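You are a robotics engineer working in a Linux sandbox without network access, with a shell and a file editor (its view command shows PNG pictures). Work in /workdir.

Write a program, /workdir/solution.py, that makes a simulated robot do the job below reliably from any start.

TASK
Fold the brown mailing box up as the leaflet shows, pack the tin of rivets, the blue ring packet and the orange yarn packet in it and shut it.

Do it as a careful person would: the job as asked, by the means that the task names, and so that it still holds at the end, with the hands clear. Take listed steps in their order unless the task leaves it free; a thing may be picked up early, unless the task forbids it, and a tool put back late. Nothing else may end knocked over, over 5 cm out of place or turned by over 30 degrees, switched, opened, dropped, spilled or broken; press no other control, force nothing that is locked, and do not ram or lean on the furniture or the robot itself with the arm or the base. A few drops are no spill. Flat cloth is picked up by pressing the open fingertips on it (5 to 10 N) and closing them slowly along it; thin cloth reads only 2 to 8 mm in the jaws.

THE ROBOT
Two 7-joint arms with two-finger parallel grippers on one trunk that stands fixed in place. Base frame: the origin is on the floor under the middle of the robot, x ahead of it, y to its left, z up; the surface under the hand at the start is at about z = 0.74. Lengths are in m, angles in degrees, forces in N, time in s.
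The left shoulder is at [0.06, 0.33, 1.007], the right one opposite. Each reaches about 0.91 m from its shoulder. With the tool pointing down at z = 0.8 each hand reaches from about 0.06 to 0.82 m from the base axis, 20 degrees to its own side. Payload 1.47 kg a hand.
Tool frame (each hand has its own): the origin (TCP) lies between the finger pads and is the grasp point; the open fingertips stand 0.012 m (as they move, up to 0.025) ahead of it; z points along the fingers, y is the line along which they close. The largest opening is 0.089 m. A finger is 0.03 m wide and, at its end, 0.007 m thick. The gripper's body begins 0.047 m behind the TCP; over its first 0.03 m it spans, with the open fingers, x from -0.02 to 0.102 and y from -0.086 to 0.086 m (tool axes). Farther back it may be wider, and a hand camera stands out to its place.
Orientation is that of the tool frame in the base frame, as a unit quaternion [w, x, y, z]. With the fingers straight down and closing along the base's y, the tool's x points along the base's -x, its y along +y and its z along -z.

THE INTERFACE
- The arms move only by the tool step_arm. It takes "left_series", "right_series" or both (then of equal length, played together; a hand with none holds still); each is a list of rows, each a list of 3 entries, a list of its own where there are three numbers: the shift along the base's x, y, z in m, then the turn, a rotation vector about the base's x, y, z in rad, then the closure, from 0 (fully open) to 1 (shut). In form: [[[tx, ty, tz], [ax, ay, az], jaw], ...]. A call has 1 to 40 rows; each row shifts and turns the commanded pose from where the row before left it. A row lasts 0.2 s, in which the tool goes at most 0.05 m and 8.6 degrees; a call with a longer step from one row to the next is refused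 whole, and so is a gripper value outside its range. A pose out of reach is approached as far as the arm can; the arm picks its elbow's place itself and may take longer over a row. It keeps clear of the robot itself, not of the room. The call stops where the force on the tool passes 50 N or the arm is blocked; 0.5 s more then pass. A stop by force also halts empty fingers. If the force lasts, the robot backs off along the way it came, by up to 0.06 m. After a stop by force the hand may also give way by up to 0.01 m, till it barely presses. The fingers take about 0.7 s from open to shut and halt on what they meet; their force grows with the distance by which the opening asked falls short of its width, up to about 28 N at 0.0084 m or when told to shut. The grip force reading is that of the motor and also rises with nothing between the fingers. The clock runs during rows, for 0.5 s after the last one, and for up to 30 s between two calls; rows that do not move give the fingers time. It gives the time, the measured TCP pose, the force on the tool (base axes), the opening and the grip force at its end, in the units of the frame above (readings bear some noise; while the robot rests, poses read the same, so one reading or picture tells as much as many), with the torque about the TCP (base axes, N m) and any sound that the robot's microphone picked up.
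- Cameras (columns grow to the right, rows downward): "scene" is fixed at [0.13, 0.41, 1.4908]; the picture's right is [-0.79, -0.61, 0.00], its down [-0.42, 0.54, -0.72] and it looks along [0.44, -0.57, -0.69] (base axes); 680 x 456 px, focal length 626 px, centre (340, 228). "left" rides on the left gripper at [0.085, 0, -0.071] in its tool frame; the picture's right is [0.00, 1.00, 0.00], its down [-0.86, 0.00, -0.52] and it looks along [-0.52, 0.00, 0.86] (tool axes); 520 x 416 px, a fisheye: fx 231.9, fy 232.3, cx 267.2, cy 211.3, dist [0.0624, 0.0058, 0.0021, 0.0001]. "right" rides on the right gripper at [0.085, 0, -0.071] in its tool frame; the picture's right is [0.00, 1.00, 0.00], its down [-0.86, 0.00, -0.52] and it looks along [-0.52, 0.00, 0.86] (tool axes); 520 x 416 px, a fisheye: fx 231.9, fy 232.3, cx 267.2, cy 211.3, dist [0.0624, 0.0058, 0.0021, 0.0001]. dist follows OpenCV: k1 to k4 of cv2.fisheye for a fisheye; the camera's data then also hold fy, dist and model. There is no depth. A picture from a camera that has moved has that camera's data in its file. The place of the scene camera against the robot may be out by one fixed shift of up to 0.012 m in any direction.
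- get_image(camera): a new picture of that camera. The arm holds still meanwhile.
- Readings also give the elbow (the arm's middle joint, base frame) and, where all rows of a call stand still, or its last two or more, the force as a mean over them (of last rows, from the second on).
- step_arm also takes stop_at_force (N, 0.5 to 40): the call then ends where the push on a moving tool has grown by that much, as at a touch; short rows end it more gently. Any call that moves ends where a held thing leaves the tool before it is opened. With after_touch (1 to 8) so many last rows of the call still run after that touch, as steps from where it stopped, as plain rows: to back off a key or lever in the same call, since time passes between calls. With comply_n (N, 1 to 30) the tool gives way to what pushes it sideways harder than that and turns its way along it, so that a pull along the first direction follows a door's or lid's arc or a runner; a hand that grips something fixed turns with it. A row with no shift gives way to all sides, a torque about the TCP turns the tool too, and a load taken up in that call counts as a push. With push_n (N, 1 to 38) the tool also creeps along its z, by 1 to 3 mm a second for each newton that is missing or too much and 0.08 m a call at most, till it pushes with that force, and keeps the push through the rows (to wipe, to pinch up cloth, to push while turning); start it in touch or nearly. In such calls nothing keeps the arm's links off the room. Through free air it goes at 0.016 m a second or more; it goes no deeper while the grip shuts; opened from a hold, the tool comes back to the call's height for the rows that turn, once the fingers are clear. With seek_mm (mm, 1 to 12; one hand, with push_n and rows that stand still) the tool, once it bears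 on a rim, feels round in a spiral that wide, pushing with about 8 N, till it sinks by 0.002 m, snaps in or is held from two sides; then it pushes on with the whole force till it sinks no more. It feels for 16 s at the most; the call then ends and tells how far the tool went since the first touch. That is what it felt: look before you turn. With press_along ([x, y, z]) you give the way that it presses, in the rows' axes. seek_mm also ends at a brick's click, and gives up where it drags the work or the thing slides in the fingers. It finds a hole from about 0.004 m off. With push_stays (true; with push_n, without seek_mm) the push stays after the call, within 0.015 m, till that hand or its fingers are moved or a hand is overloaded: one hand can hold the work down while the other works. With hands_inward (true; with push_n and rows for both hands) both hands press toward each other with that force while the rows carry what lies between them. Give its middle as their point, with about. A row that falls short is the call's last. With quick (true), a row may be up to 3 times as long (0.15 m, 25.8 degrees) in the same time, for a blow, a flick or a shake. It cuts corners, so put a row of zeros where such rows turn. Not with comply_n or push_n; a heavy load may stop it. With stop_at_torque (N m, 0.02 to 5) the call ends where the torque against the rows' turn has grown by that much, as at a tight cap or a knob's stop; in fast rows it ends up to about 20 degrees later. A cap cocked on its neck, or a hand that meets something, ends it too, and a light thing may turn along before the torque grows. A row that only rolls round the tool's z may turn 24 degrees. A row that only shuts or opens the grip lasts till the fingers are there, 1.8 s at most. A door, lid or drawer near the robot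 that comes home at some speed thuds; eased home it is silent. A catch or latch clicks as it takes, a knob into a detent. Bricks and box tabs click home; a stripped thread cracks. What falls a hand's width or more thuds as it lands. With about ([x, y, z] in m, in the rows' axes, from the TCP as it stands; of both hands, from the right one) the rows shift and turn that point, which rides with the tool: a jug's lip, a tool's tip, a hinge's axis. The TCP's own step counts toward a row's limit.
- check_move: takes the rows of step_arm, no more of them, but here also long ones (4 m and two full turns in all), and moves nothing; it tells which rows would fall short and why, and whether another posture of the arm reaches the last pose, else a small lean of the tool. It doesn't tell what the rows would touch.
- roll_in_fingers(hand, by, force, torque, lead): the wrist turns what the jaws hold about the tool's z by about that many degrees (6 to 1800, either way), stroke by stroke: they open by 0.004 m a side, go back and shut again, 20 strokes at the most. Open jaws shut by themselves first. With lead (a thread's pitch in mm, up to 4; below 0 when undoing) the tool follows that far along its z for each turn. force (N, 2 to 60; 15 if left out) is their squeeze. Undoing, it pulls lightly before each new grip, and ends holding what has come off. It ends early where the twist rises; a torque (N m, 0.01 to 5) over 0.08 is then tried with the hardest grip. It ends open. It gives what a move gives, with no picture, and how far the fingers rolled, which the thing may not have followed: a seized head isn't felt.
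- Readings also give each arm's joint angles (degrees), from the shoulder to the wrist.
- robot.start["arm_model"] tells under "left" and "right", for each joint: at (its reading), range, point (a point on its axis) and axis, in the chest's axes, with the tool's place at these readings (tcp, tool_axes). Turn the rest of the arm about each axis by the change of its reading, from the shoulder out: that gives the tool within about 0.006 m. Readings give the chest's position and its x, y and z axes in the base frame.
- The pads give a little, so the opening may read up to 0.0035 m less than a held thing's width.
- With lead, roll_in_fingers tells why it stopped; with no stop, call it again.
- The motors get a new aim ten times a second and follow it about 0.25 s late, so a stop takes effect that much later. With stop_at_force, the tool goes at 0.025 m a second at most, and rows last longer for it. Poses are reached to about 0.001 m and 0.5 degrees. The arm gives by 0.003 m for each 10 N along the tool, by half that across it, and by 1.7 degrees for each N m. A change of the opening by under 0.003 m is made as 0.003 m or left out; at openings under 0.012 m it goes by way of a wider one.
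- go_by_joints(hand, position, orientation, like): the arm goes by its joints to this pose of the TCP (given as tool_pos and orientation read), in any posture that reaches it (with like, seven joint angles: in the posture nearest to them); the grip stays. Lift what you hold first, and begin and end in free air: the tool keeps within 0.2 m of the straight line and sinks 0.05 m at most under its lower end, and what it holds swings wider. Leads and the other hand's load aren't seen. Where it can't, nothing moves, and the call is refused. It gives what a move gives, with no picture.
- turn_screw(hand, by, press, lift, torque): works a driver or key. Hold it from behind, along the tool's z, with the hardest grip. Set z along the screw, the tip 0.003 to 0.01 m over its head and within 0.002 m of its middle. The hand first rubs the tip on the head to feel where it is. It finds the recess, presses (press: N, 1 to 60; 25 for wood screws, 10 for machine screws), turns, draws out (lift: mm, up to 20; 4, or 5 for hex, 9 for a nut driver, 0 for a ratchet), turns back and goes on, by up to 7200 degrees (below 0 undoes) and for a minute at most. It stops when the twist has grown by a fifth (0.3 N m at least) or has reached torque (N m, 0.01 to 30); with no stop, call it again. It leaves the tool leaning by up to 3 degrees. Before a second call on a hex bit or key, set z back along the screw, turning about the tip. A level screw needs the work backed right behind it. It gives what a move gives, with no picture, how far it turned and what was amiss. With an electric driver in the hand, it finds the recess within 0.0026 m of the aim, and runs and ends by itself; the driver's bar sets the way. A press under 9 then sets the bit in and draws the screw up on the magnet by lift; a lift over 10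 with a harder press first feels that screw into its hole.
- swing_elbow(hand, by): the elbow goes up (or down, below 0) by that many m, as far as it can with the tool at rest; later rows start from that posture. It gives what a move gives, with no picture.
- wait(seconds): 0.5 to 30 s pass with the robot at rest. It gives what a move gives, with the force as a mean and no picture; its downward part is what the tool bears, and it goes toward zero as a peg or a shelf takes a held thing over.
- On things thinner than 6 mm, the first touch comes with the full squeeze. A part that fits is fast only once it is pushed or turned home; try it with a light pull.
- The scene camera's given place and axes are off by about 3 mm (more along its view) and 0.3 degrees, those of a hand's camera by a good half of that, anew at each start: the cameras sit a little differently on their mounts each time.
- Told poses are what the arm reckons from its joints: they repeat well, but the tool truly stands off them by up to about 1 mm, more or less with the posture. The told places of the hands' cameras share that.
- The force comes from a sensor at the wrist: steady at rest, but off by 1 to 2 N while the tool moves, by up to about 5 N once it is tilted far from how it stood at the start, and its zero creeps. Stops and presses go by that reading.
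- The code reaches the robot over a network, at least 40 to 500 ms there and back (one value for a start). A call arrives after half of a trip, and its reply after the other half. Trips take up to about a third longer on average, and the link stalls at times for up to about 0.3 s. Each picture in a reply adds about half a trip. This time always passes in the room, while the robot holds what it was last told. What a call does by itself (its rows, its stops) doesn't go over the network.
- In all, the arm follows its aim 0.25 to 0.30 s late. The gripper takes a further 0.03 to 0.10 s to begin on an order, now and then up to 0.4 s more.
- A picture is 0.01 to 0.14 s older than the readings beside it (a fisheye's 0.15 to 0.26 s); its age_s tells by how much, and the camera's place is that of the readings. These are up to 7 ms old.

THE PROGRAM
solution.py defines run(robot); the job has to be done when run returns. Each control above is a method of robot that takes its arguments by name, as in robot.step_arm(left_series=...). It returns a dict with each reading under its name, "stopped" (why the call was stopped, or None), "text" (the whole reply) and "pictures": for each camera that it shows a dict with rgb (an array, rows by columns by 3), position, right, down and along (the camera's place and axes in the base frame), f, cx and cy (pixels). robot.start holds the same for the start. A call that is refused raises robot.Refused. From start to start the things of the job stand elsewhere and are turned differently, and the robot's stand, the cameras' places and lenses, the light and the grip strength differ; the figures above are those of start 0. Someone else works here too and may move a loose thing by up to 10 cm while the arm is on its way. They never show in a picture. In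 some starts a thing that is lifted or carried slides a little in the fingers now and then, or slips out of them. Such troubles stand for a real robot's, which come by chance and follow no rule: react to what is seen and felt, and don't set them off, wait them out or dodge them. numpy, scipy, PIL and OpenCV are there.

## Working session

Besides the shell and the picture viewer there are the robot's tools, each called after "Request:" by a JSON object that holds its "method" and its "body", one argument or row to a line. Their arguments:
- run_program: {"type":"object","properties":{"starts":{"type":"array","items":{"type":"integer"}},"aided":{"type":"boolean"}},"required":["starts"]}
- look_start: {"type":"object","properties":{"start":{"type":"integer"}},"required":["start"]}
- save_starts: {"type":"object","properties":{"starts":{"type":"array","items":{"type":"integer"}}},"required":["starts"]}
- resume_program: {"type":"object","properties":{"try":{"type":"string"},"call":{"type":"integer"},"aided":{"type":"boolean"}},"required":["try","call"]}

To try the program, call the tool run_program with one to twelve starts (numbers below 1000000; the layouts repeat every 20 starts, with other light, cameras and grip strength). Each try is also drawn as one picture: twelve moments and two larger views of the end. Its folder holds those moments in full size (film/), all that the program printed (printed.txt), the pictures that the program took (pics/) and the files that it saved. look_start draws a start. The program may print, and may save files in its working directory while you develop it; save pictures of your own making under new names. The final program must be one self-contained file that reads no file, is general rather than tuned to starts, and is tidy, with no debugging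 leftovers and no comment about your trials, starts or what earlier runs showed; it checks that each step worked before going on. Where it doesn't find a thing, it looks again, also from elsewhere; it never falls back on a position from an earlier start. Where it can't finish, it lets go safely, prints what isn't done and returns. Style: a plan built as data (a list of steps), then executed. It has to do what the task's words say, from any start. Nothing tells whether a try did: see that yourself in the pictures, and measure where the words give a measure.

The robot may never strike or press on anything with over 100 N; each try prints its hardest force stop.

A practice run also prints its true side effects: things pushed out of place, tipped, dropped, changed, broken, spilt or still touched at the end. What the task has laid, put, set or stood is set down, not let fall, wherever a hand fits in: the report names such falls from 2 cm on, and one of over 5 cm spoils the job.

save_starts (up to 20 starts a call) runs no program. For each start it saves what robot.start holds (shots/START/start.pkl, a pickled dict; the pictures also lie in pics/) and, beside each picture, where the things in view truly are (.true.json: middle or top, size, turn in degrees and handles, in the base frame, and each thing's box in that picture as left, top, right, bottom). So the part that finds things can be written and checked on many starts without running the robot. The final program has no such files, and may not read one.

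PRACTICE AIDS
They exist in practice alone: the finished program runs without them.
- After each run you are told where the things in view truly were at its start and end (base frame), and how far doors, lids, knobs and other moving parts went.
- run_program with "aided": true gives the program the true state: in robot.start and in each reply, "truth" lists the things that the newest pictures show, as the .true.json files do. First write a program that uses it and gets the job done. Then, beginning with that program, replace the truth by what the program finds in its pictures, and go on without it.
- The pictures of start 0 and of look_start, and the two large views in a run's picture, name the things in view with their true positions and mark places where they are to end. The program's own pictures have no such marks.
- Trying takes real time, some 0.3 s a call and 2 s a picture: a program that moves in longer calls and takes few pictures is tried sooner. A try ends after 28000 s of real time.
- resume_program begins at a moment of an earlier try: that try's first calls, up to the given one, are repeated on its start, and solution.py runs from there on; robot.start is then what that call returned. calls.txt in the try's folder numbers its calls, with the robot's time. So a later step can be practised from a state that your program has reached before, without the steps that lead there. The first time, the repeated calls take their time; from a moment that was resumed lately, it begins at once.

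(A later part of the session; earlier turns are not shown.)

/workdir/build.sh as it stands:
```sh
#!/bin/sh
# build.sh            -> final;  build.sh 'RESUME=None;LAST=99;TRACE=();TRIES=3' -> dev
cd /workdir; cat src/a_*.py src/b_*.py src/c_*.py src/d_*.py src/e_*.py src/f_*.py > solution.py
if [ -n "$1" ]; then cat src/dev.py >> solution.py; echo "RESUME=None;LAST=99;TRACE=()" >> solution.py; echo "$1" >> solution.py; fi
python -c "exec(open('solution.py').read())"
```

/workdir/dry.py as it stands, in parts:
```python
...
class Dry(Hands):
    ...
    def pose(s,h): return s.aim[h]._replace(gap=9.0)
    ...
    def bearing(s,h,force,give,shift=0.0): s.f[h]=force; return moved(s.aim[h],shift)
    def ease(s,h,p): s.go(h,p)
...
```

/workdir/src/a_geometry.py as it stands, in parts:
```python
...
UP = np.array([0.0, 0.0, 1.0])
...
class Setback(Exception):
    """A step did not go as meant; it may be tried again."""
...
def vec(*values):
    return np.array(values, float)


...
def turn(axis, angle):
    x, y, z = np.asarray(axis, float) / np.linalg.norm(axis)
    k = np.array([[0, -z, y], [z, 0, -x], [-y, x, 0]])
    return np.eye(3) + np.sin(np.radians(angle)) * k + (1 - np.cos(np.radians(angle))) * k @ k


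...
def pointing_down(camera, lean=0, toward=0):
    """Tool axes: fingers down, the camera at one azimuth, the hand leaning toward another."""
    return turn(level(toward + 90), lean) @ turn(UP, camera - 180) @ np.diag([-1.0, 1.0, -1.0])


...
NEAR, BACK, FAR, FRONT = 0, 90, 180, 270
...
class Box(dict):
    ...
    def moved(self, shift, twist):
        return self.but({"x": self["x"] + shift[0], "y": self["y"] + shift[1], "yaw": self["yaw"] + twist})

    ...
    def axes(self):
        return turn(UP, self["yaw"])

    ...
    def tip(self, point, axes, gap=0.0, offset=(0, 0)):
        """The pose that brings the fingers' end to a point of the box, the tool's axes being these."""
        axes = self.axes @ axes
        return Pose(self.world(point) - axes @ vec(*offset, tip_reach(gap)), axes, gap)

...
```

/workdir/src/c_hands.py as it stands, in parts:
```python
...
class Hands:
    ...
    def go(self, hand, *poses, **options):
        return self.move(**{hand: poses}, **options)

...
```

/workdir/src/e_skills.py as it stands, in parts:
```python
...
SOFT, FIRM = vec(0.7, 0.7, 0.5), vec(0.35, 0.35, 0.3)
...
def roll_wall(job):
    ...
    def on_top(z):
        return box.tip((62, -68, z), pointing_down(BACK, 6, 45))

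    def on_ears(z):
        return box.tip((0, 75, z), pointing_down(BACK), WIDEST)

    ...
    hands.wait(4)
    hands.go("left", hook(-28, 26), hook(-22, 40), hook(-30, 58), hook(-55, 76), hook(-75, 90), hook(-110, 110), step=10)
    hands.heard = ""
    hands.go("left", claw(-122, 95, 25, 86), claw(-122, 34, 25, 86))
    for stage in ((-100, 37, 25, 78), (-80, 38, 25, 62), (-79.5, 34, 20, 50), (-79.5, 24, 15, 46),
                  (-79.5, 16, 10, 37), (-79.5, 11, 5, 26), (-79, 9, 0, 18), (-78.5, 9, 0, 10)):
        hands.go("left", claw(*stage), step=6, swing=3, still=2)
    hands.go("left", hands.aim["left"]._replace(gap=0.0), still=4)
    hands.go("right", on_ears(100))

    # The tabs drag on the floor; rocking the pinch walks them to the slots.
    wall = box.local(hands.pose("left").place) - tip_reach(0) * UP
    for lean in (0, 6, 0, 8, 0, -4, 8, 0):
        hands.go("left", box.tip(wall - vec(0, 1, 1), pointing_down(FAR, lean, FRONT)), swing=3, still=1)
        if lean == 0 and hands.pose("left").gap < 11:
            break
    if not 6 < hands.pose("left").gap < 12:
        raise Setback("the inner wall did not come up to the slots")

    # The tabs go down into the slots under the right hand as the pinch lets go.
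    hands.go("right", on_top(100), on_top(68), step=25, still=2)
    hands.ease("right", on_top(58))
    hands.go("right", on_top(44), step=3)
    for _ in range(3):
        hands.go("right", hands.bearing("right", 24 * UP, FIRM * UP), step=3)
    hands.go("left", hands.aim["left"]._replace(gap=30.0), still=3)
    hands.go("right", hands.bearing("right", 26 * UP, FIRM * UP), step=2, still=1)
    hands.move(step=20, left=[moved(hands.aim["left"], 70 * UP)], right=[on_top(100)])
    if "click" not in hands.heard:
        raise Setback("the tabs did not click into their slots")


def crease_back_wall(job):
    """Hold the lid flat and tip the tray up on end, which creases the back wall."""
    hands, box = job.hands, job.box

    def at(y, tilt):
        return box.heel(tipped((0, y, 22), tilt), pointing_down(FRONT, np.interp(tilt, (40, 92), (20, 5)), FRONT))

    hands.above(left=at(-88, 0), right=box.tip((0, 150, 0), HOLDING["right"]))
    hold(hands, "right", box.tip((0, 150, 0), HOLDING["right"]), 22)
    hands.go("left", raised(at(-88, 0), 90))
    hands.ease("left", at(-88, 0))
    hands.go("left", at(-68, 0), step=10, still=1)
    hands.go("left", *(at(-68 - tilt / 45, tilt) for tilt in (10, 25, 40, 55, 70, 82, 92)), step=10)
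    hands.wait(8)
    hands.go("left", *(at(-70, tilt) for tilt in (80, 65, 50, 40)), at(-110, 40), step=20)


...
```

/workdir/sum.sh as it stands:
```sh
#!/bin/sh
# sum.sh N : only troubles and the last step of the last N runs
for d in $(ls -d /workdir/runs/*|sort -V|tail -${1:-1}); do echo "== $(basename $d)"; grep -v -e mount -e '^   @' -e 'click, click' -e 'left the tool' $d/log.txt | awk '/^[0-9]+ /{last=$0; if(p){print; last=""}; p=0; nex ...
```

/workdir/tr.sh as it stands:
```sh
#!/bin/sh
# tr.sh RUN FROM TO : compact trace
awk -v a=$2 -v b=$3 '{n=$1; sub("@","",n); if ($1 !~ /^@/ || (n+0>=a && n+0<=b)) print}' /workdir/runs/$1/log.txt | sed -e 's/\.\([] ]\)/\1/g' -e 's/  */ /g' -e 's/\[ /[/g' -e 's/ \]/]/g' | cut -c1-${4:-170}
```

```bash
cd /workdir; ./sum.sh 7 210; for r in 054_start0 054_start7; do grep '^9 ' runs/$r/log.txt | cut -c1-40; done; F="s/err\[\([^ ]*\) \([^]]*\)\] [-0-9.]*/e\2/"; n=$(grep '^9 ' runs/054_start0/log.txt | sed 's/.*@\([0-9]*\).*/\1/'); ./tr.sh 054_start0 $((n+18)) $((n+34)) | grep '^ @' | sed "$F"
```

```text
== 054_start0
 @205 ['right hand out of reach, approached as far as the arm can: row 5 (row 5: the arm would meet the other arm; short by 0.004 m and 0.0 degrees)']
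Could not roll the front over and lock its tabs: a pose was out of reach
Could not roll the front over and lock its tabs: the box is not to be seen
9 nd lock its tabs @179 t474 [550 -123 177] ag[0.53, 0.79, 0.65, 0.59, 0.66] cl10 F3/21 | err[ 49.1 -369.9] 2.8 ns=88/72 fs=88/73 nfe=90/76 ffe=90/76 nbe=88 fbe=89 fw=90/52 wt=60/16 iw=120/0 bw=-15/0 tilt=12/0 
GAVE UP
== 054_start3
 see oran 420 [665. 43.] y94 m0.09 err[-6.2 4.9] z14 y92 t0
1 ank within reach @8 t37 [424 -220 180] ag[0.92] cl70 F5/9 | err[ 1.7 -0.3] 0.7 
Could not roll the front over and lock its tabs: the tabs did not click into their slots
Could not roll the front over and lock its tabs: the tabs did not click into their slots
9 nd lock its tabs @168 t446 [423 -210 181] ag[0.9] cl12 F14/27 | err[ -6.4 -18.1] -0.6 ns=86/74 fs=86/73 nfe=89/75 ffe=89/79 nbe=75/82 fbe=78/88 fw=88 wt=52/20 iw=91/0 bw=-8/0 tilt=10/0
GAVE UP
== 054_start4
 see oran 420 [621. 159.] y140 m0.12 err[-2.2 -6.3] z14 y140 t0
1 ank within reach @8 t62 [552 -233 184] ag[1.0, 1.0] cl93 F4/7 | err[ 1. -0.5] -0.5 
 see blue 420 none
 see oran 420 [621. 160.] y141 m0.09 err[-2.2 -6.7] z14 y140 t0
8 ont within reach @177 t398 [532 -168 181] ag[0.98] cl86 F4/8 | err[1.8 0.6] 0.1 ns=71 fs=70 nfe=78 ffe=78 nbe=90 fbe=89 fw=46 wt=1/21 iw=26/0
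Could not roll the front over and lock its tabs: the tabs did not click into their slots
9 nd lock its tabs @188 t557 [540 -162 182] ag[0.93, 1.0] cl11 F4/26 | err[ 1.5 -1.2] 0.3 nbe=88 fbe=88 fw=89 wt=82/90 iw=97/90
 see blue 420 [569. 101.] y138 m0.03 err[ 0.5 -7.7] z14 y140 t0
10 lid within reach @266 t580 [531 -124 180] ag[0.99] cl86 F6/9 | err[ 1.7 -0.3] 0.5 nbe=88 fbe=88 fw=89 wt=82/90 iw=97/90
 @315 ['stopped in row 2 (left hand): the arm was blocked (hand on the other arm); the commanded pose is now the measured one']
Could not fold up the near wing: stopped in row 2 (left hand): the arm was blocked (hand on the other arm); the commanded pose is now the measured one
12 up the near wing @296 t715 [532 -124 180] ag[0.98, 0.98] cl15 F26/17 | err[1.3 1.1] 0.2 nbe=90 fbe=88 fw=89 wt=82/90 iw=98/90 nw=98 tilt=39
 see blue 420 [570. 99.] y139 m0.01 err[-0.6 -6. ] z14 y140 t0
17 blue ring packet @426 t910 [532 -122 180] ag[0.98] cl97 F1/1 | err[ 1.8 -0. ] -0.1 nbe=90 fbe=88 fw=89 wt=81/90 iw=98/90 bw=41 nw=98 fw=95/110 flap=67/58 t[-37 25 11] b[29 22 11]
19 shut the lid @466 t983 [533 -123 180] ag[0.98] cl96 F3/7 | err[1.8 0. ] 0.1 nbe=90 fbe=90 fw=89 wt=81/90 iw=98/90 lid=90 nw=98 fw=95/110 t[-37 25 11] b[29 22 11] o[ -9 -33 11]
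END @482
== 054_start7
19 shut the lid @402 t753 [428 -94 179] ag[1.0] cl96 F2/5 | err[ 2.1 -1.8] 0.4 nbe=90/85 fbe=90 fw=89 wt=83/90 iw=96/90 lid=90 nw=96 fw=96 t[-38 26 11] b[28 22 11] o[-10 -33 11]
END @418
== 054_start8
Could not roll the front over and lock its tabs: the tabs did not click into their slots
Could not roll the front over and lock its tabs: the tabs did not click into their slots
9 nd lock its tabs @178 t493 [503 -185 183] ag[0.92] cl10 F11/25 | err[-1.7 -1.1] 0.1 ns=79/74 fs=78/72 nfe=82/76 ffe=82 nbe=87 fbe=87 fw=52/91 wt=40/18 iw=67/0
GAVE UP
== 054_start9
 see blue 420 [442. 284.] y103 m0.08 err[ 3.1 -6.3] z14 y102 t0
Could not pack the blue ring packet: the blue ring packet is not between the fingers
17 blue ring packet @338 t703 [427 -135 182] ag[0.96, 0.96] cl100 F1/1 | err[0.2 0.2] -0.3 nbe=90 fbe=88 fw=89 wt=82/90 iw=97/90 bw=41 nw=97 fw=96 flap=67/60 t[-33 24 11] b[32 21 11]
19 shut the lid @396 t773 [427 -135 182] ag[1.0] cl96 F2/5 | err[ 0.3 -0. ] -0.1 nbe=90 fbe=90 fw=89 wt=82/90 iw=97/90 lid=90 nw=97 fw=96 t[-33 24 11] b[31 20 11] o[-10 -34 11]
END @412
== 054_start17
 see oran 140 none
Could not pack the orange yarn packet: the orange yarn packet is no longer where it was seen
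 see oran 420 none
 see oran 140 none
Could not pack the orange yarn packet: the orange yarn packet is no longer where it was seen
18 ange yarn packet @383 t847 [486 -129 180] ag[0.95] cl146 F1/2 | err[0.1 0.6] -0.4 nbe=89 fbe=88 fw=89 wt=82/90 iw=97/90 bw=41 nw=95 fw=94/106 flap=67/53 t[-39 24 11] b[30 21 11]
GAVE UP
9 nd lock its tabs @179 t474 [550 -123 1
9 nd lock its tabs @179 t406 [425 -161 1
 @197 ['stopped in row 4 (left hand): the held thing left the tool; the commanded pose is now the measured one']
 @197 l[-46 -60 20] g36 F[-0.3 -0.5 1.1] r[-3 72 34] g91 F[0.2 0.5 4.8] e-0.3 ns=90 fw=87 wt=59 iw=79
 @198 l[-46 -61 21] g36 F[-0.8 -0.2 1.8] r[-2 72 31] g92 F[4.8 -1.1 20.4] e-0.3 ns=92 fw=84 wt=59 iw=80
 @199 l[-44 -65 13] g26 F[-0.7 2.5 1] r[-2 72 31] g92 F[4.8 -1 20.5] e-0.3 ns=92 fw=87 wt=60 iw=96
 @200 l[-45 -70 10] g17 F[0.7 0.6 1.8] r[-2 73 31] g92 F[4.5 -0.8 20.2] e-0.3 ns=92 fw=89 wt=60 iw=109
 @201 l[-45 -72 9] g10 F[-1.2 0.6 1.5] r[-2 73 31] g92 F[4.3 -0.8 20.4] e-0.3 ns=92 fw=90 wt=61 iw=117
 @202 l[-45 -73 9] g9 F[-1.6 -0.3 1.7] r[-2 73 31] g92 F[4.2 -0.7 20.2] e-0.3 ns=92 fw=90 wt=61 iw=118
 @203 l[-45 -72 9] g9 F[0.3 -0.1 1] r[1 75 97] g89 F[0 0 -0.5] e-0.3 ns=92 fw=90 wt=61 iw=118
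 @204 l[-45 -73 9] g9 F[0.8 -0.4 2.4] r[1 75 97] g89 F[0 -0.2 -0.4] e-0.3 ns=92 fw=90 wt=62 iw=118
 @205 ['right hand out of reach, approached as far as the arm can: row 5 (row 5: the arm would meet the other arm; short by 0.004 m and 0.0 degrees)']
 @205 l[-45 -73 9] g9 F[-0.3 0.4 1.5] r[44 -23 94] g0 F[0 -0.1 -0.2] e-0.3 ns=92 fw=90 wt=62 iw=118
 @206 l[-44 -74 9] g30 F[-0 0.2 -0.4] r[44 -23 93] g0 F[0 -0.2 -0.2] e-10.3 ns=86 fw=88 wt=52 iw=100
 @207 e-12.8 ns=86 fw=88 wt=51 iw=100 tilt=6
 @208 e-12.8 ns=86 fw=88 wt=51 iw=100 tilt=6
 @209 e-12.8 ns=86 fw=88 wt=51 iw=100 tilt=6
 @210 e-67.7 ns=86 fw=91 wt=59 iw=120
 @213 e-67.7 ns=86 fw=91 wt=60 iw=120
```

```bash
cd /workdir && F="s/err\[\([^ ]*\) \([^]]*\)\] [-0-9.]*/e\2/"; for r in 054_start3 054_start8 054_start7; do echo == $r; n=$(grep '^9 ' runs/$r/log.txt | sed 's/.*@\([0-9]*\).*/\1/'); ./tr.sh $r $((n+11)) $((n+38)) | grep '^ @' | grep -v 'left the tool' | sed "$F" | awk 'NR==1||NR==3||NR>=11' | grep -v '^ @[0-9]* e'; done
```

```text
== 054_start3
 @179 l[0 -37 15] g0 F[0.5 1.1 1] r[-1 73 32] g92 F[3.1 0 18.3] e-1.5 ns=92 fw=90 wt=66 iw=88
 @181 l[-45 -81 52] g86 F[-0.1 0.5 -0.3] r[-2 73 32] g92 F[2.5 -0.2 18.2] e-1.5 ns=92 fw=52 wt=36 iw=49
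 @189 l[-45 -71 9] g18 F[0.5 2.1 1.2] r[-3 74 32] g92 F[3.2 -1.9 18.3] e-0.4 ns=92 fw=89 wt=61 iw=107
 @190 l[-45 -74 8] g9 F[-0.5 2.8 -0.3] r[-3 74 32] g92 F[3.2 -1.4 18.4] e-0.4 ns=92 fw=90 wt=62 iw=117
 @191 l[-45 -74 8] g9 F[-0.8 1.4 -0.3] r[-3 74 32] g92 F[3.1 -1.4 18.3] e-0.4 ns=92 fw=90 wt=62 iw=117
 @192 l[-45 -74 8] g9 F[-0.1 0.1 -0.3] r[0 75 98] g89 F[0.1 -0 -0.1] e-0.4 ns=92 fw=90 wt=62 iw=117
 @193 l[-46 -75 8] g9 F[0.2 0.4 2.3] r[0 75 98] g89 F[0.1 -0 0] e-2.4 ns=92 fw=90 wt=62 iw=117
 @194 l[-46 -76 7] g9 F[0.3 -0.7 3.4] r[62 -68 66] g0 F[-0 -0.2 0.2] e-2.4 ns=92 fw=90 wt=62 iw=117
 @195 l[-46 -76 8] g9 F[0.7 -0.2 3] r[63 -68 57] g0 F[-0 -0.1 0.2] e-2.4 ns=92 fw=90 wt=62 iw=117
 @196 l[-46 -76 7] g9 F[-1.1 -0.1 1.9] r[63 -69 50] g0 F[7.7 2.3 19] e-2.4 ns=92 fw=90 wt=63 iw=116
 @197 l[-46 -76 8] g9 F[-1.8 -0.9 1.6] r[62 -69 50] g0 F[7.5 4.3 21.9] e-2.4 ns=92 fw=90 wt=64 iw=116
 @198 l[-46 -76 8] g9 F[-1.9 -1 1.5] r[62 -70 50] g0 F[7.3 4.1 21.6] e-2.4 ns=92 fw=90 wt=64 iw=116
 @199 l[-47 -76 7] g9 F[-2.6 -0.8 1.1] r[62 -70 50] g0 F[9.9 3.9 24.6] e-2.4 ns=92 fw=90 wt=64 iw=116
 @200 l[-46 -76 7] g30 F[-0.1 -0.2 -0.4] r[59 -71 49] g0 F[2.8 0.9 19.2] e-4.3 ns=88 fw=89 wt=71 iw=105
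 @201 l[-46 -76 7] g30 F[-0 -0.1 -0.5] r[59 -71 49] g0 F[3.9 1.8 25] e-4.4 ns=88 fw=89 wt=71 iw=104
 @202 l[-46 -76 77] g30 F[0.3 -0.2 -0.5] r[63 -68 98] g0 F[0 0.3 -0.3] e-3.4 ns=77 fw=52 wt=38 iw=67
 @203 l[-46 -76 190] g30 F[0.2 -0 -0.4] r[63 -68 189] g0 F[0.2 0.2 -0.1] e-3.4 ns=77 fw=52 wt=38 iw=67
 @204 l[-46 -76 189] g30 F[0.2 0.5 -0.3] r[63 -68 189] g0 F[0.1 0.2 -0.1] e-3.4 ns=77 fw=52 wt=38 iw=67
 @205 l[-46 -76 190] g30 F[0.2 0.4 -0.1] r[63 -68 189] g0 F[0.1 0.1 -0.1] e-3.4 ns=77 fw=52 wt=38 iw=67
== 054_start8
 @189 l[0 -38 15] g0 F[0.5 1.8 1.5] r[-1 75 32] g91 F[2.9 -0.1 16.2] e0.2 ns=92 fw=90 wt=67 iw=91
 @191 l[-47 -83 53] g86 F[0 0.3 0.6] r[-1 75 32] g91 F[2.9 0.2 16.4] e0.2 ns=92 fw=52 wt=37 iw=51
 @199 l[-46 -72 9] g9 F[-1 0.7 0.3] r[-2 76 32] g91 F[2 0.6 15.6] e0.2 ns=92 fw=90 wt=62 iw=117
 @200 l[-46 -72 9] g9 F[-1 0.6 0.3] r[-2 76 32] g91 F[2 0.5 15.6] e0.2 ns=92 fw=90 wt=63 iw=117
 @201 l[-46 -72 9] g9 F[0.4 -0.1 0.2] r[1 76 99] g89 F[0.3 0.3 0.1] e0.2 ns=92 fw=90 wt=63 iw=117
 @202 l[-47 -72 9] g9 F[0 0.4 0.3] r[1 75 100] g89 F[0 0.1 0] e0.3 ns=92 fw=90 wt=63 iw=117
 @203 l[-47 -72 9] g9 F[0.2 0.3 0.1] r[63 -67 68] g0 F[-0.1 -0.2 -0.1] e0.3 ns=92 fw=90 wt=63 iw=117
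 @204 l[-47 -72 9] g9 F[0.1 0.3 0.2] r[63 -67 57] g0 F[0.3 -0 0.1] e0.3 ns=92 fw=90 wt=63 iw=117
 @205 l[-47 -73 9] g9 F[-1.6 -0.2 0.2] r[62 -68 50] g0 F[3.9 1.4 12.8] e0.3 ns=92 fw=90 wt=63 iw=117
 @206 l[-47 -73 9] g9 F[-2.5 -0.4 0.1] r[62 -68 50] g0 F[6.7 2.7 19] e0.3 ns=92 fw=90 wt=64 iw=116
 @207 l[-47 -73 9] g9 F[-2.9 -0.4 0.1] r[62 -69 50] g0 F[8.7 3.4 23.3] e0.3 ns=92 fw=90 wt=64 iw=116
 @208 l[-48 -73 9] g9 F[-3.1 -0.4 0.3] r[62 -69 50] g0 F[8.3 3.3 23.3] e0.3 ns=92 fw=90 wt=64 iw=116
 @209 l[-47 -72 9] g30 F[-0.1 -0.2 0.2] r[62 -69 49] g0 F[6.7 2.5 21.1] e0.3 ns=89 fw=90 wt=70 iw=108
 @210 l[-47 -72 9] g30 F[0.1 -0.2 0.4] r[61 -69 49] g0 F[7.1 2.3 24] e0.3 ns=89 fw=90 wt=70 iw=108
 @211 l[-47 -72 79] g30 F[-0.1 0.1 -0.1] r[63 -67 100] g0 F[-0.3 0.1 -0.2] e-3.7 ns=76 fw=52 wt=37 iw=67
== 054_start7
 @190 l[-1 -39 16] g0 F[0.5 1.7 1.9] r[-2 73 32] g92 F[3.3 0.7 17.6] e-1.2 ns=92 fw=90 wt=67 iw=89
 @192 l[-46 -82 53] g86 F[0.3 0.1 0.2] r[-4 73 31] g91 F[-1 0.1 11.2] e-1.2 ns=92 fw=52 wt=37 iw=50
 @200 l[-44 -66 13] g26 F[2.1 -0.5 2.1] r[-5 73 31] g91 F[-1.1 -0.3 13.8] e-0.2 ns=92 fw=87 wt=63 iw=92
 @201 l[-46 -69 10] g18 F[0.9 0.6 2.3] r[-5 74 30] g91 F[-1.4 -0 13.8] e-0.2 ns=92 fw=89 wt=63 iw=104
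 @202 l[-46 -73 9] g10 F[-1.2 2.2 0.9] r[-5 74 30] g91 F[-1.2 -0 14] e-0.2 ns=92 fw=90 wt=63 iw=114
 @203 l[-46 -73 9] g9 F[-0.8 1.2 -0.2] r[-5 74 30] g91 F[-1.2 0.1 14] e-0.2 ns=92 fw=90 wt=64 iw=116
 @204 l[-46 -74 9] g9 F[-0.4 0.2 0] r[1 75 98] g89 F[-0.1 0.3 -0.1] e-0.2 ns=92 fw=90 wt=64 iw=116
 @205 l[-47 -74 9] g9 F[0.2 0.5 1.8] r[0 75 98] g89 F[0.1 0.4 -0.2] e-1.2 ns=92 fw=90 wt=64 iw=116
 @206 l[-47 -74 9] g9 F[0.5 0 2.9] r[63 -68 67] g0 F[-0 0.2 -0.4] e-1.2 ns=92 fw=90 wt=64 iw=116
 @207 l[-47 -74 9] g9 F[0.2 0.2 2.8] r[62 -68 57] g0 F[-0.2 0.1 -0.3] e-1.2 ns=92 fw=90 wt=64 iw=116
 @208 l[-47 -74 9] g9 F[-0.7 -0.1 2.4] r[62 -69 50] g0 F[5.3 3.9 17.2] e-1.2 ns=92 fw=90 wt=64 iw=116
 @209 l[-47 -74 9] g9 F[-1.3 -0.7 2.4] r[62 -69 50] g0 F[6.2 4.9 19.9] e-1.2 ns=92 fw=90 wt=64 iw=115
 @210 l[-47 -75 9] g9 F[-2.3 -1 1.8] r[62 -69 50] g0 F[9.4 5.5 24.9] e-1.2 ns=92 fw=90 wt=65 iw=115
 @211 l[-48 -75 9] g9 F[-2.6 -1 1.8] r[62 -69 50] g0 F[9.2 5.2 24.7] e-1.2 ns=92 fw=90 wt=65 iw=115
 @212 ['heard: click, click']
 @212 l[-47 -74 8] g30 F[-0.3 0.1 -0.2] r[60 -70 49] g0 F[5.6 2.5 18.8] e-2.2 ns=89 fw=89 wt=84 iw=95
 @213 l[-47 -74 8] g30 F[-0.4 -0 -0.3] r[60 -71 48] g0 F[5.7 2.6 22.3] e-2.2 ns=89 fw=89 wt=84 iw=95 tilt=2
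 @214 l[-47 -74 78] g30 F[-0.3 0.1 -0.2] r[63 -67 98] g0 F[-0 0.2 0.1] e-1.2 ns=89 fw=89 wt=84 iw=95
 @215 r[62 -67 190] g0 F[-0 0.1 0.1] e-1.2 wt=84 iw=95
```

```bash
cd /workdir && python - <<'E'
s=open('src/e_skills.py').read()
a=s.index('    hands.go("right", on_ears(100))'); b=s.index('def crease_back_wall')
s=s[:a]+'''    if not 6 < hands.pose("left").gap < 12:
        raise Setback("the inner wall did not come up to the slots")

    # The right hand presses on the fold while the pinch is worked down, till the tabs are in.
    hands.go("right", on_ears(100), moved(on_top(100), box.axes @ vec(25, 60, 0)), on_top(68), step=25, still=2)
    hands.ease("right", on_top(58))
    hands.go("right", on_top(45), step=3)
    for _ in range(2):
        hands.go("right", hands.bearing("right", 24 * UP, FIRM * UP), step=3)
    for _ in range(3):
        hands.go("left", hands.bearing("left", 22 * UP, FIRM * UP), step=3)
    pinch = hands.aim["left"]
    for twist in (5, -5, 5, -5, 0):
        hands.go("left", pinch._replace(axes=turn(pinch.axes[:, 1], twist) @ pinch.axes), swing=3)
    hands.go("left", hands.pose("left")._replace(gap=0.0), step=5)
    hands.go("left", hands.aim["left"]._replace(gap=80.0), still=4)
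    hands.go("right", hands.bearing("right", 32 * UP, FIRM * UP), step=2, still=1)
    hands.go("right", hands.bearing("right", 32 * UP, FIRM * UP), step=2, still=1)
    hands.go("right", on_top(100), step=20)
    hands.go("left", moved(hands.aim["left"], 70 * UP), step=20)
    if "click" not in hands.heard:
        raise Setback("the tabs did not click into their slots")


'''+s[b:]
s=s.replace("box.tip((62, -68, z), pointing_down(BACK, 6, 45))","box.tip((62, -68, z), pointing_down(BACK, 10, 75))")
open('src/e_skills.py','w').write(s)
E
./build.sh 'TRIES=1;LAST=9;TRACE=(9,);SPLIT=False;SHOW=["near side","front wall","wall top","inner wall","tilt"];RESUME=[("054_start0",9),("054_start8",9)]'; grep '^9 ' runs/054_start8/log.txt | cut -c1-40
```

```text
9 nd lock its tabs @178 t493 [503 -185 1
```

Request:
{"method": "resume_program", "body": {
  "try": "054_start0",
  "call": 179,
  "aided": true
}}

```text
start 0: the program ran to its end; ended at 469 s after 40 calls; force stops 0; side effects: none; picture: runs/055_start0/film.png
truly, at the start (base frame, m): brown mailing box middle [0.569, -0.113, 0.741], turned 158.0 degrees; tin of rivets middle [0.588, 0.152, 0.754], turned -38.0 degrees; brown mailing box inside top [0.568, -0.114, 0.743], turned 158.0 degrees; blue ring packet middle [0.638, 0.215, 0.754], turned -38.0 degrees; orange yarn packet middle [0.686, 0.276, 0.754], turned -38.0 degrees; brown mailing box right back ear middle [0.441, -0.167, 0.741], turned to 0.0 degrees (shut 90.0, open 0.0); brown mailing box back wall middle [0.532, -0.205, 0.741], turned to -0.0 degrees (shut 90.0, open 0.0); brown mailing box right lid wing middle [0.413, -0.262, 0.741], turned to 0.0 degrees (shut 90.0, open 0.0); brown mailing box right side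 middle [0.477, -0.076, 0.741], turned to 0.0 degrees (shut 90.0, open 0.0); brown mailing box lid middle [0.497, -0.292, 0.741], turned to 0.0 degrees (shut 90.0, open 0.0); small picking board middle [0.638, 0.215, 0.743], turned -38.0 degrees; brown mailing box left back ear middle [0.624, -0.241, 0.741], turned to 0.0 degrees (shut 90.0, open 0.0); brown mailing box left lid wing middle [0.579, -0.328, 0.741], turned to 0.0 degrees (shut 90.0, open 0.0); brown mailing box lid flap middle [0.464, -0.375, 0.741], turned to 0.0 degrees (shut 90.0, open 0.0); brown mailing box right front ear middle [0.515, 0.019, 0.741], turned to -0.0 degrees (shut 90.0, open 0.0); brown mailing box left side middle [0.661, -0.149, 0.741], turned to -0.0 degrees (shut 90.0, open 0.0)
truly, at the end (base frame, m): brown mailing box middle [0.551, -0.123, 0.742], turned 177.0 degrees; tin of rivets middle [0.588, 0.152, 0.754], turned -38.0 degrees; brown mailing box inside top [0.551, -0.125, 0.743], turned 177.0 degrees; blue ring packet middle [0.638, 0.215, 0.754], turned -38.0 degrees; orange yarn packet middle [0.686, 0.276, 0.754], turned -38.0 degrees; brown mailing box left front ear middle [0.604, -0.052, 0.765], turned to 89.6 degrees (shut 90.0, open 0.0); brown mailing box inner wall middle [0.555, -0.053, 0.765], turned to 93.0 degrees (shut 90.0, open 0.0); brown mailing box front wall middle [0.555, -0.046, 0.764], turned to 89.4 degrees (shut 90.0, open 0.0); brown mailing box wall top middle [0.555, -0.05, 0.787], turned to 86.1 degrees (shut 90.0, open 0.0); brown mailing box left side middle [0.628, -0.127, 0.764], turned to 89.0 degrees (shut 90.0, open 0.0); brown mailing box right front ear middle [0.507, -0.047, 0.765], turned to 89.6 degrees (shut 90.0, open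 0.0); brown mailing box right side middle [0.475, -0.119, 0.764], turned to 89.0 degrees (shut 90.0, open 0.0); brown mailing box left back ear middle [0.599, -0.199, 0.764], turned to 89.3 degrees (shut 90.0, open 0.0); brown mailing box right back ear middle [0.496, -0.193, 0.764], turned to 90.0 degrees (shut 90.0, open 0.0); brown mailing box back wall middle [0.546, -0.222, 0.742], turned to -0.0 degrees (shut 90.0, open 0.0); small picking board middle [0.638, 0.215, 0.743], turned -38.0 degrees
truly, parts that move: brown mailing box right back ear turns from 90 (shut) to 0 (open) degrees: 0 at the start, 0 to 153.3 on the way, 90 at the end; brown mailing box back wall turns from 90 (shut) to 0 (open) degrees: -0 at the start, -1 to 0.2 on the way, -0 at the end; brown mailing box right lid wing turns from 90 (shut) to 0 (open) degrees: 0 at the start, 0 to 0.2 on the way, 0.1 at the end; brown mailing box right side turns from 90 (shut) to 0 (open) degrees: 0 at the start, 0 to 125.1 on the way, 89 at the end; brown mailing box lid turns from 90 (shut) to 0 (open) degrees: 0 at the start, -0.2 to 0.1 on the way, 0.1 at the end; brown mailing box left back ear turns from 90 (shut) to 0 (open) degrees: 0 at the start, 0 to 151.3 on the way, 89.3 at the end; brown mailing box left lid wing turns from 90 (shut) to 0 (open) degrees: 0 at the start, 0 to 0.2 on the way, 0.2 at the end; brown mailing box lid flap turns from 90 (shut) to 0 (open) degrees: 0 at the start, 0 to 0.1 on the way, 0.1 at the end
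```

```bash
cd /workdir; cat > t9.sh <<'E'
#!/bin/sh
./tr.sh $1 $2 ${3:-999} | grep -v 'left the tool' | sed "s/err\[\([^ ]*\) \([^]]*\)\] [-0-9.]*/e\2/" | grep -v '^ @[0-9]* e'
E
chmod +x t9.sh; ./t9.sh 055_start0 201
```

```text
 @201 l[-46 -73 9] g9 F[-2.2 -1.3 1.8] r[-2 73 32] g92 F[1.8 0.3 16.6] e-0.2 ns=92 fw=90 wt=63 iw=117
 @202 l[-45 -72 9] g9 F[-0.5 -0 1.7] r[64 -69 67] g0 F[0 -0.1 -0.1] e0.8 ns=92 fw=90 wt=63 iw=116
 @203 l[-45 -72 9] g9 F[0.6 -1.1 2.9] r[63 -68 57] g0 F[0 -0.2 0.1] e0.8 ns=92 fw=90 wt=63 iw=116
 @204 l[-45 -72 9] g9 F[-1.1 -0.6 1.9] r[64 -69 50] g0 F[4.7 3.1 10.9] e0.8 ns=92 fw=90 wt=64 iw=116
 @205 l[-46 -72 9] g9 F[-2.2 -1.2 1.4] r[63 -69 50] g0 F[7.2 4.8 16.5] e0.8 ns=92 fw=90 wt=64 iw=116
 @206 l[-46 -72 9] g9 F[-2.6 -1.3 1.4] r[63 -69 49] g0 F[7.8 5.2 19.8] e-0.2 ns=92 fw=90 wt=64 iw=116
 @207 l[-46 -72 9] g9 F[3.2 -4.4 10.9] r[63 -69 49] g0 F[6.7 4.7 18.9] e-0.2 ns=92 fw=90 wt=64 iw=116
 @208 l[-46 -72 9] g9 F[4.6 -6.3 15.1] r[62 -69 50] g0 F[6 4.5 18.4] e-0.2 ns=92 fw=90 wt=64 iw=115
 @209 l[-47 -72 9] g9 F[6.9 -8 19.3] r[62 -69 50] g0 F[5.3 4.7 17.9] e-0.2 ns=92 fw=90 wt=65 iw=115
 @210 l[-47 -72 8] g10 F[2.2 -5.3 16.7] r[62 -70 50] g0 F[6 3.8 18.4] e0.8 ns=92 fw=90 wt=68 iw=112
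 @211 l[-47 -72 6] g10 F[1.2 -4.6 12.4] r[62 -69 49] g0 F[5.3 4.4 18.6] e0.7 ns=92 fw=90 wt=69 iw=111
 @212 l[-48 -71 6] g10 F[1 -4.2 13.5] r[61 -70 49] g0 F[5.2 3.9 17.8] e0.7 ns=92 fw=90 wt=70 iw=110
 @213 l[-48 -71 5] g10 F[0.8 -4.7 11.7] r[61 -69 49] g0 F[4.8 3.9 17.6] e0.7 ns=92 fw=90 wt=70 iw=110
 @214 l[-48 -72 4] g10 F[-2.4 -2.7 9.9] r[61 -69 49] g0 F[4.5 3.6 17.5] e0.7 ns=92 fw=90 wt=70 iw=110
 @215 l[-48 -72 4] g9 F[-0.5 -3.4 2.7] r[61 -70 49] g0 F[4.7 3.4 17.7] e0.7 ns=92 fw=90 wt=71 iw=110
 @216 ['heard: click, click']
 @216 l[-48 -72 14] g80 F[0.1 -0.4 -0.1] r[61 -70 48] g0 F[3.1 2.3 15.3] e-0.3 ns=89 fw=89 wt=81 iw=98
 @217 l[-48 -72 14] g80 F[0.2 -0.3 -0.1] r[60 -72 48] g0 F[5.5 2.5 23.4] e-0.3 ns=89 fw=89 wt=81 iw=98 tilt=2
 @218 l[-48 -72 14] g80 F[0.1 -0.3 0] r[60 -72 48] g0 F[6.7 2.6 26.2] e-0.4 ns=89 fw=89 wt=85 iw=94 tilt=3
 @219 ['right hand out of reach, approached as far as the arm can: row 4 (row 4: the arm would meet the other arm; short by 0.005 m and 0.0 degrees)']
 @219 l[-48 -72 14] g80 F[0.1 -0.4 -0.1] r[63 -68 95] g0 F[0.1 0 -0.1] e-0.2 ns=89 fw=89 wt=86 iw=93
Could not roll the front over and lock its tabs: a pose was out of reach
9 nd lock its tabs @179 t468 [550 -123 177] ag[] cl4 F22/28 j4 66/111 j5 18/18 j6 38/29 j7 114/114 | e-0.2 ns=89/72 fs=89/73 nfe=90/76 ffe=90/76 nbe=90/85 f
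GAVE UP
```

```bash
cd /workdir; wc -l src/*.py; cat build.sh
```

```text
  186 src/a_geometry.py
  236 src/b_vision.py
  177 src/c_hands.py
   70 src/d_job.py
  105 src/dev.py
  427 src/e_skills.py
   71 src/f_plan.py
 1272 total
#!/bin/sh
# build.sh            -> final;  build.sh 'RESUME=None;LAST=99;TRACE=();TRIES=3' -> dev
cd /workdir; cat src/a_*.py src/b_*.py src/c_*.py src/d_*.py src/e_*.py src/f_*.py > solution.py
if [ -n "$1" ]; then cat src/dev.py >> solution.py; echo "RESUME=None;LAST=99;TRACE=()" >> solution.py; echo "$1" >> solution.py; fi
python -c "exec(open('solution.py').read())"
```

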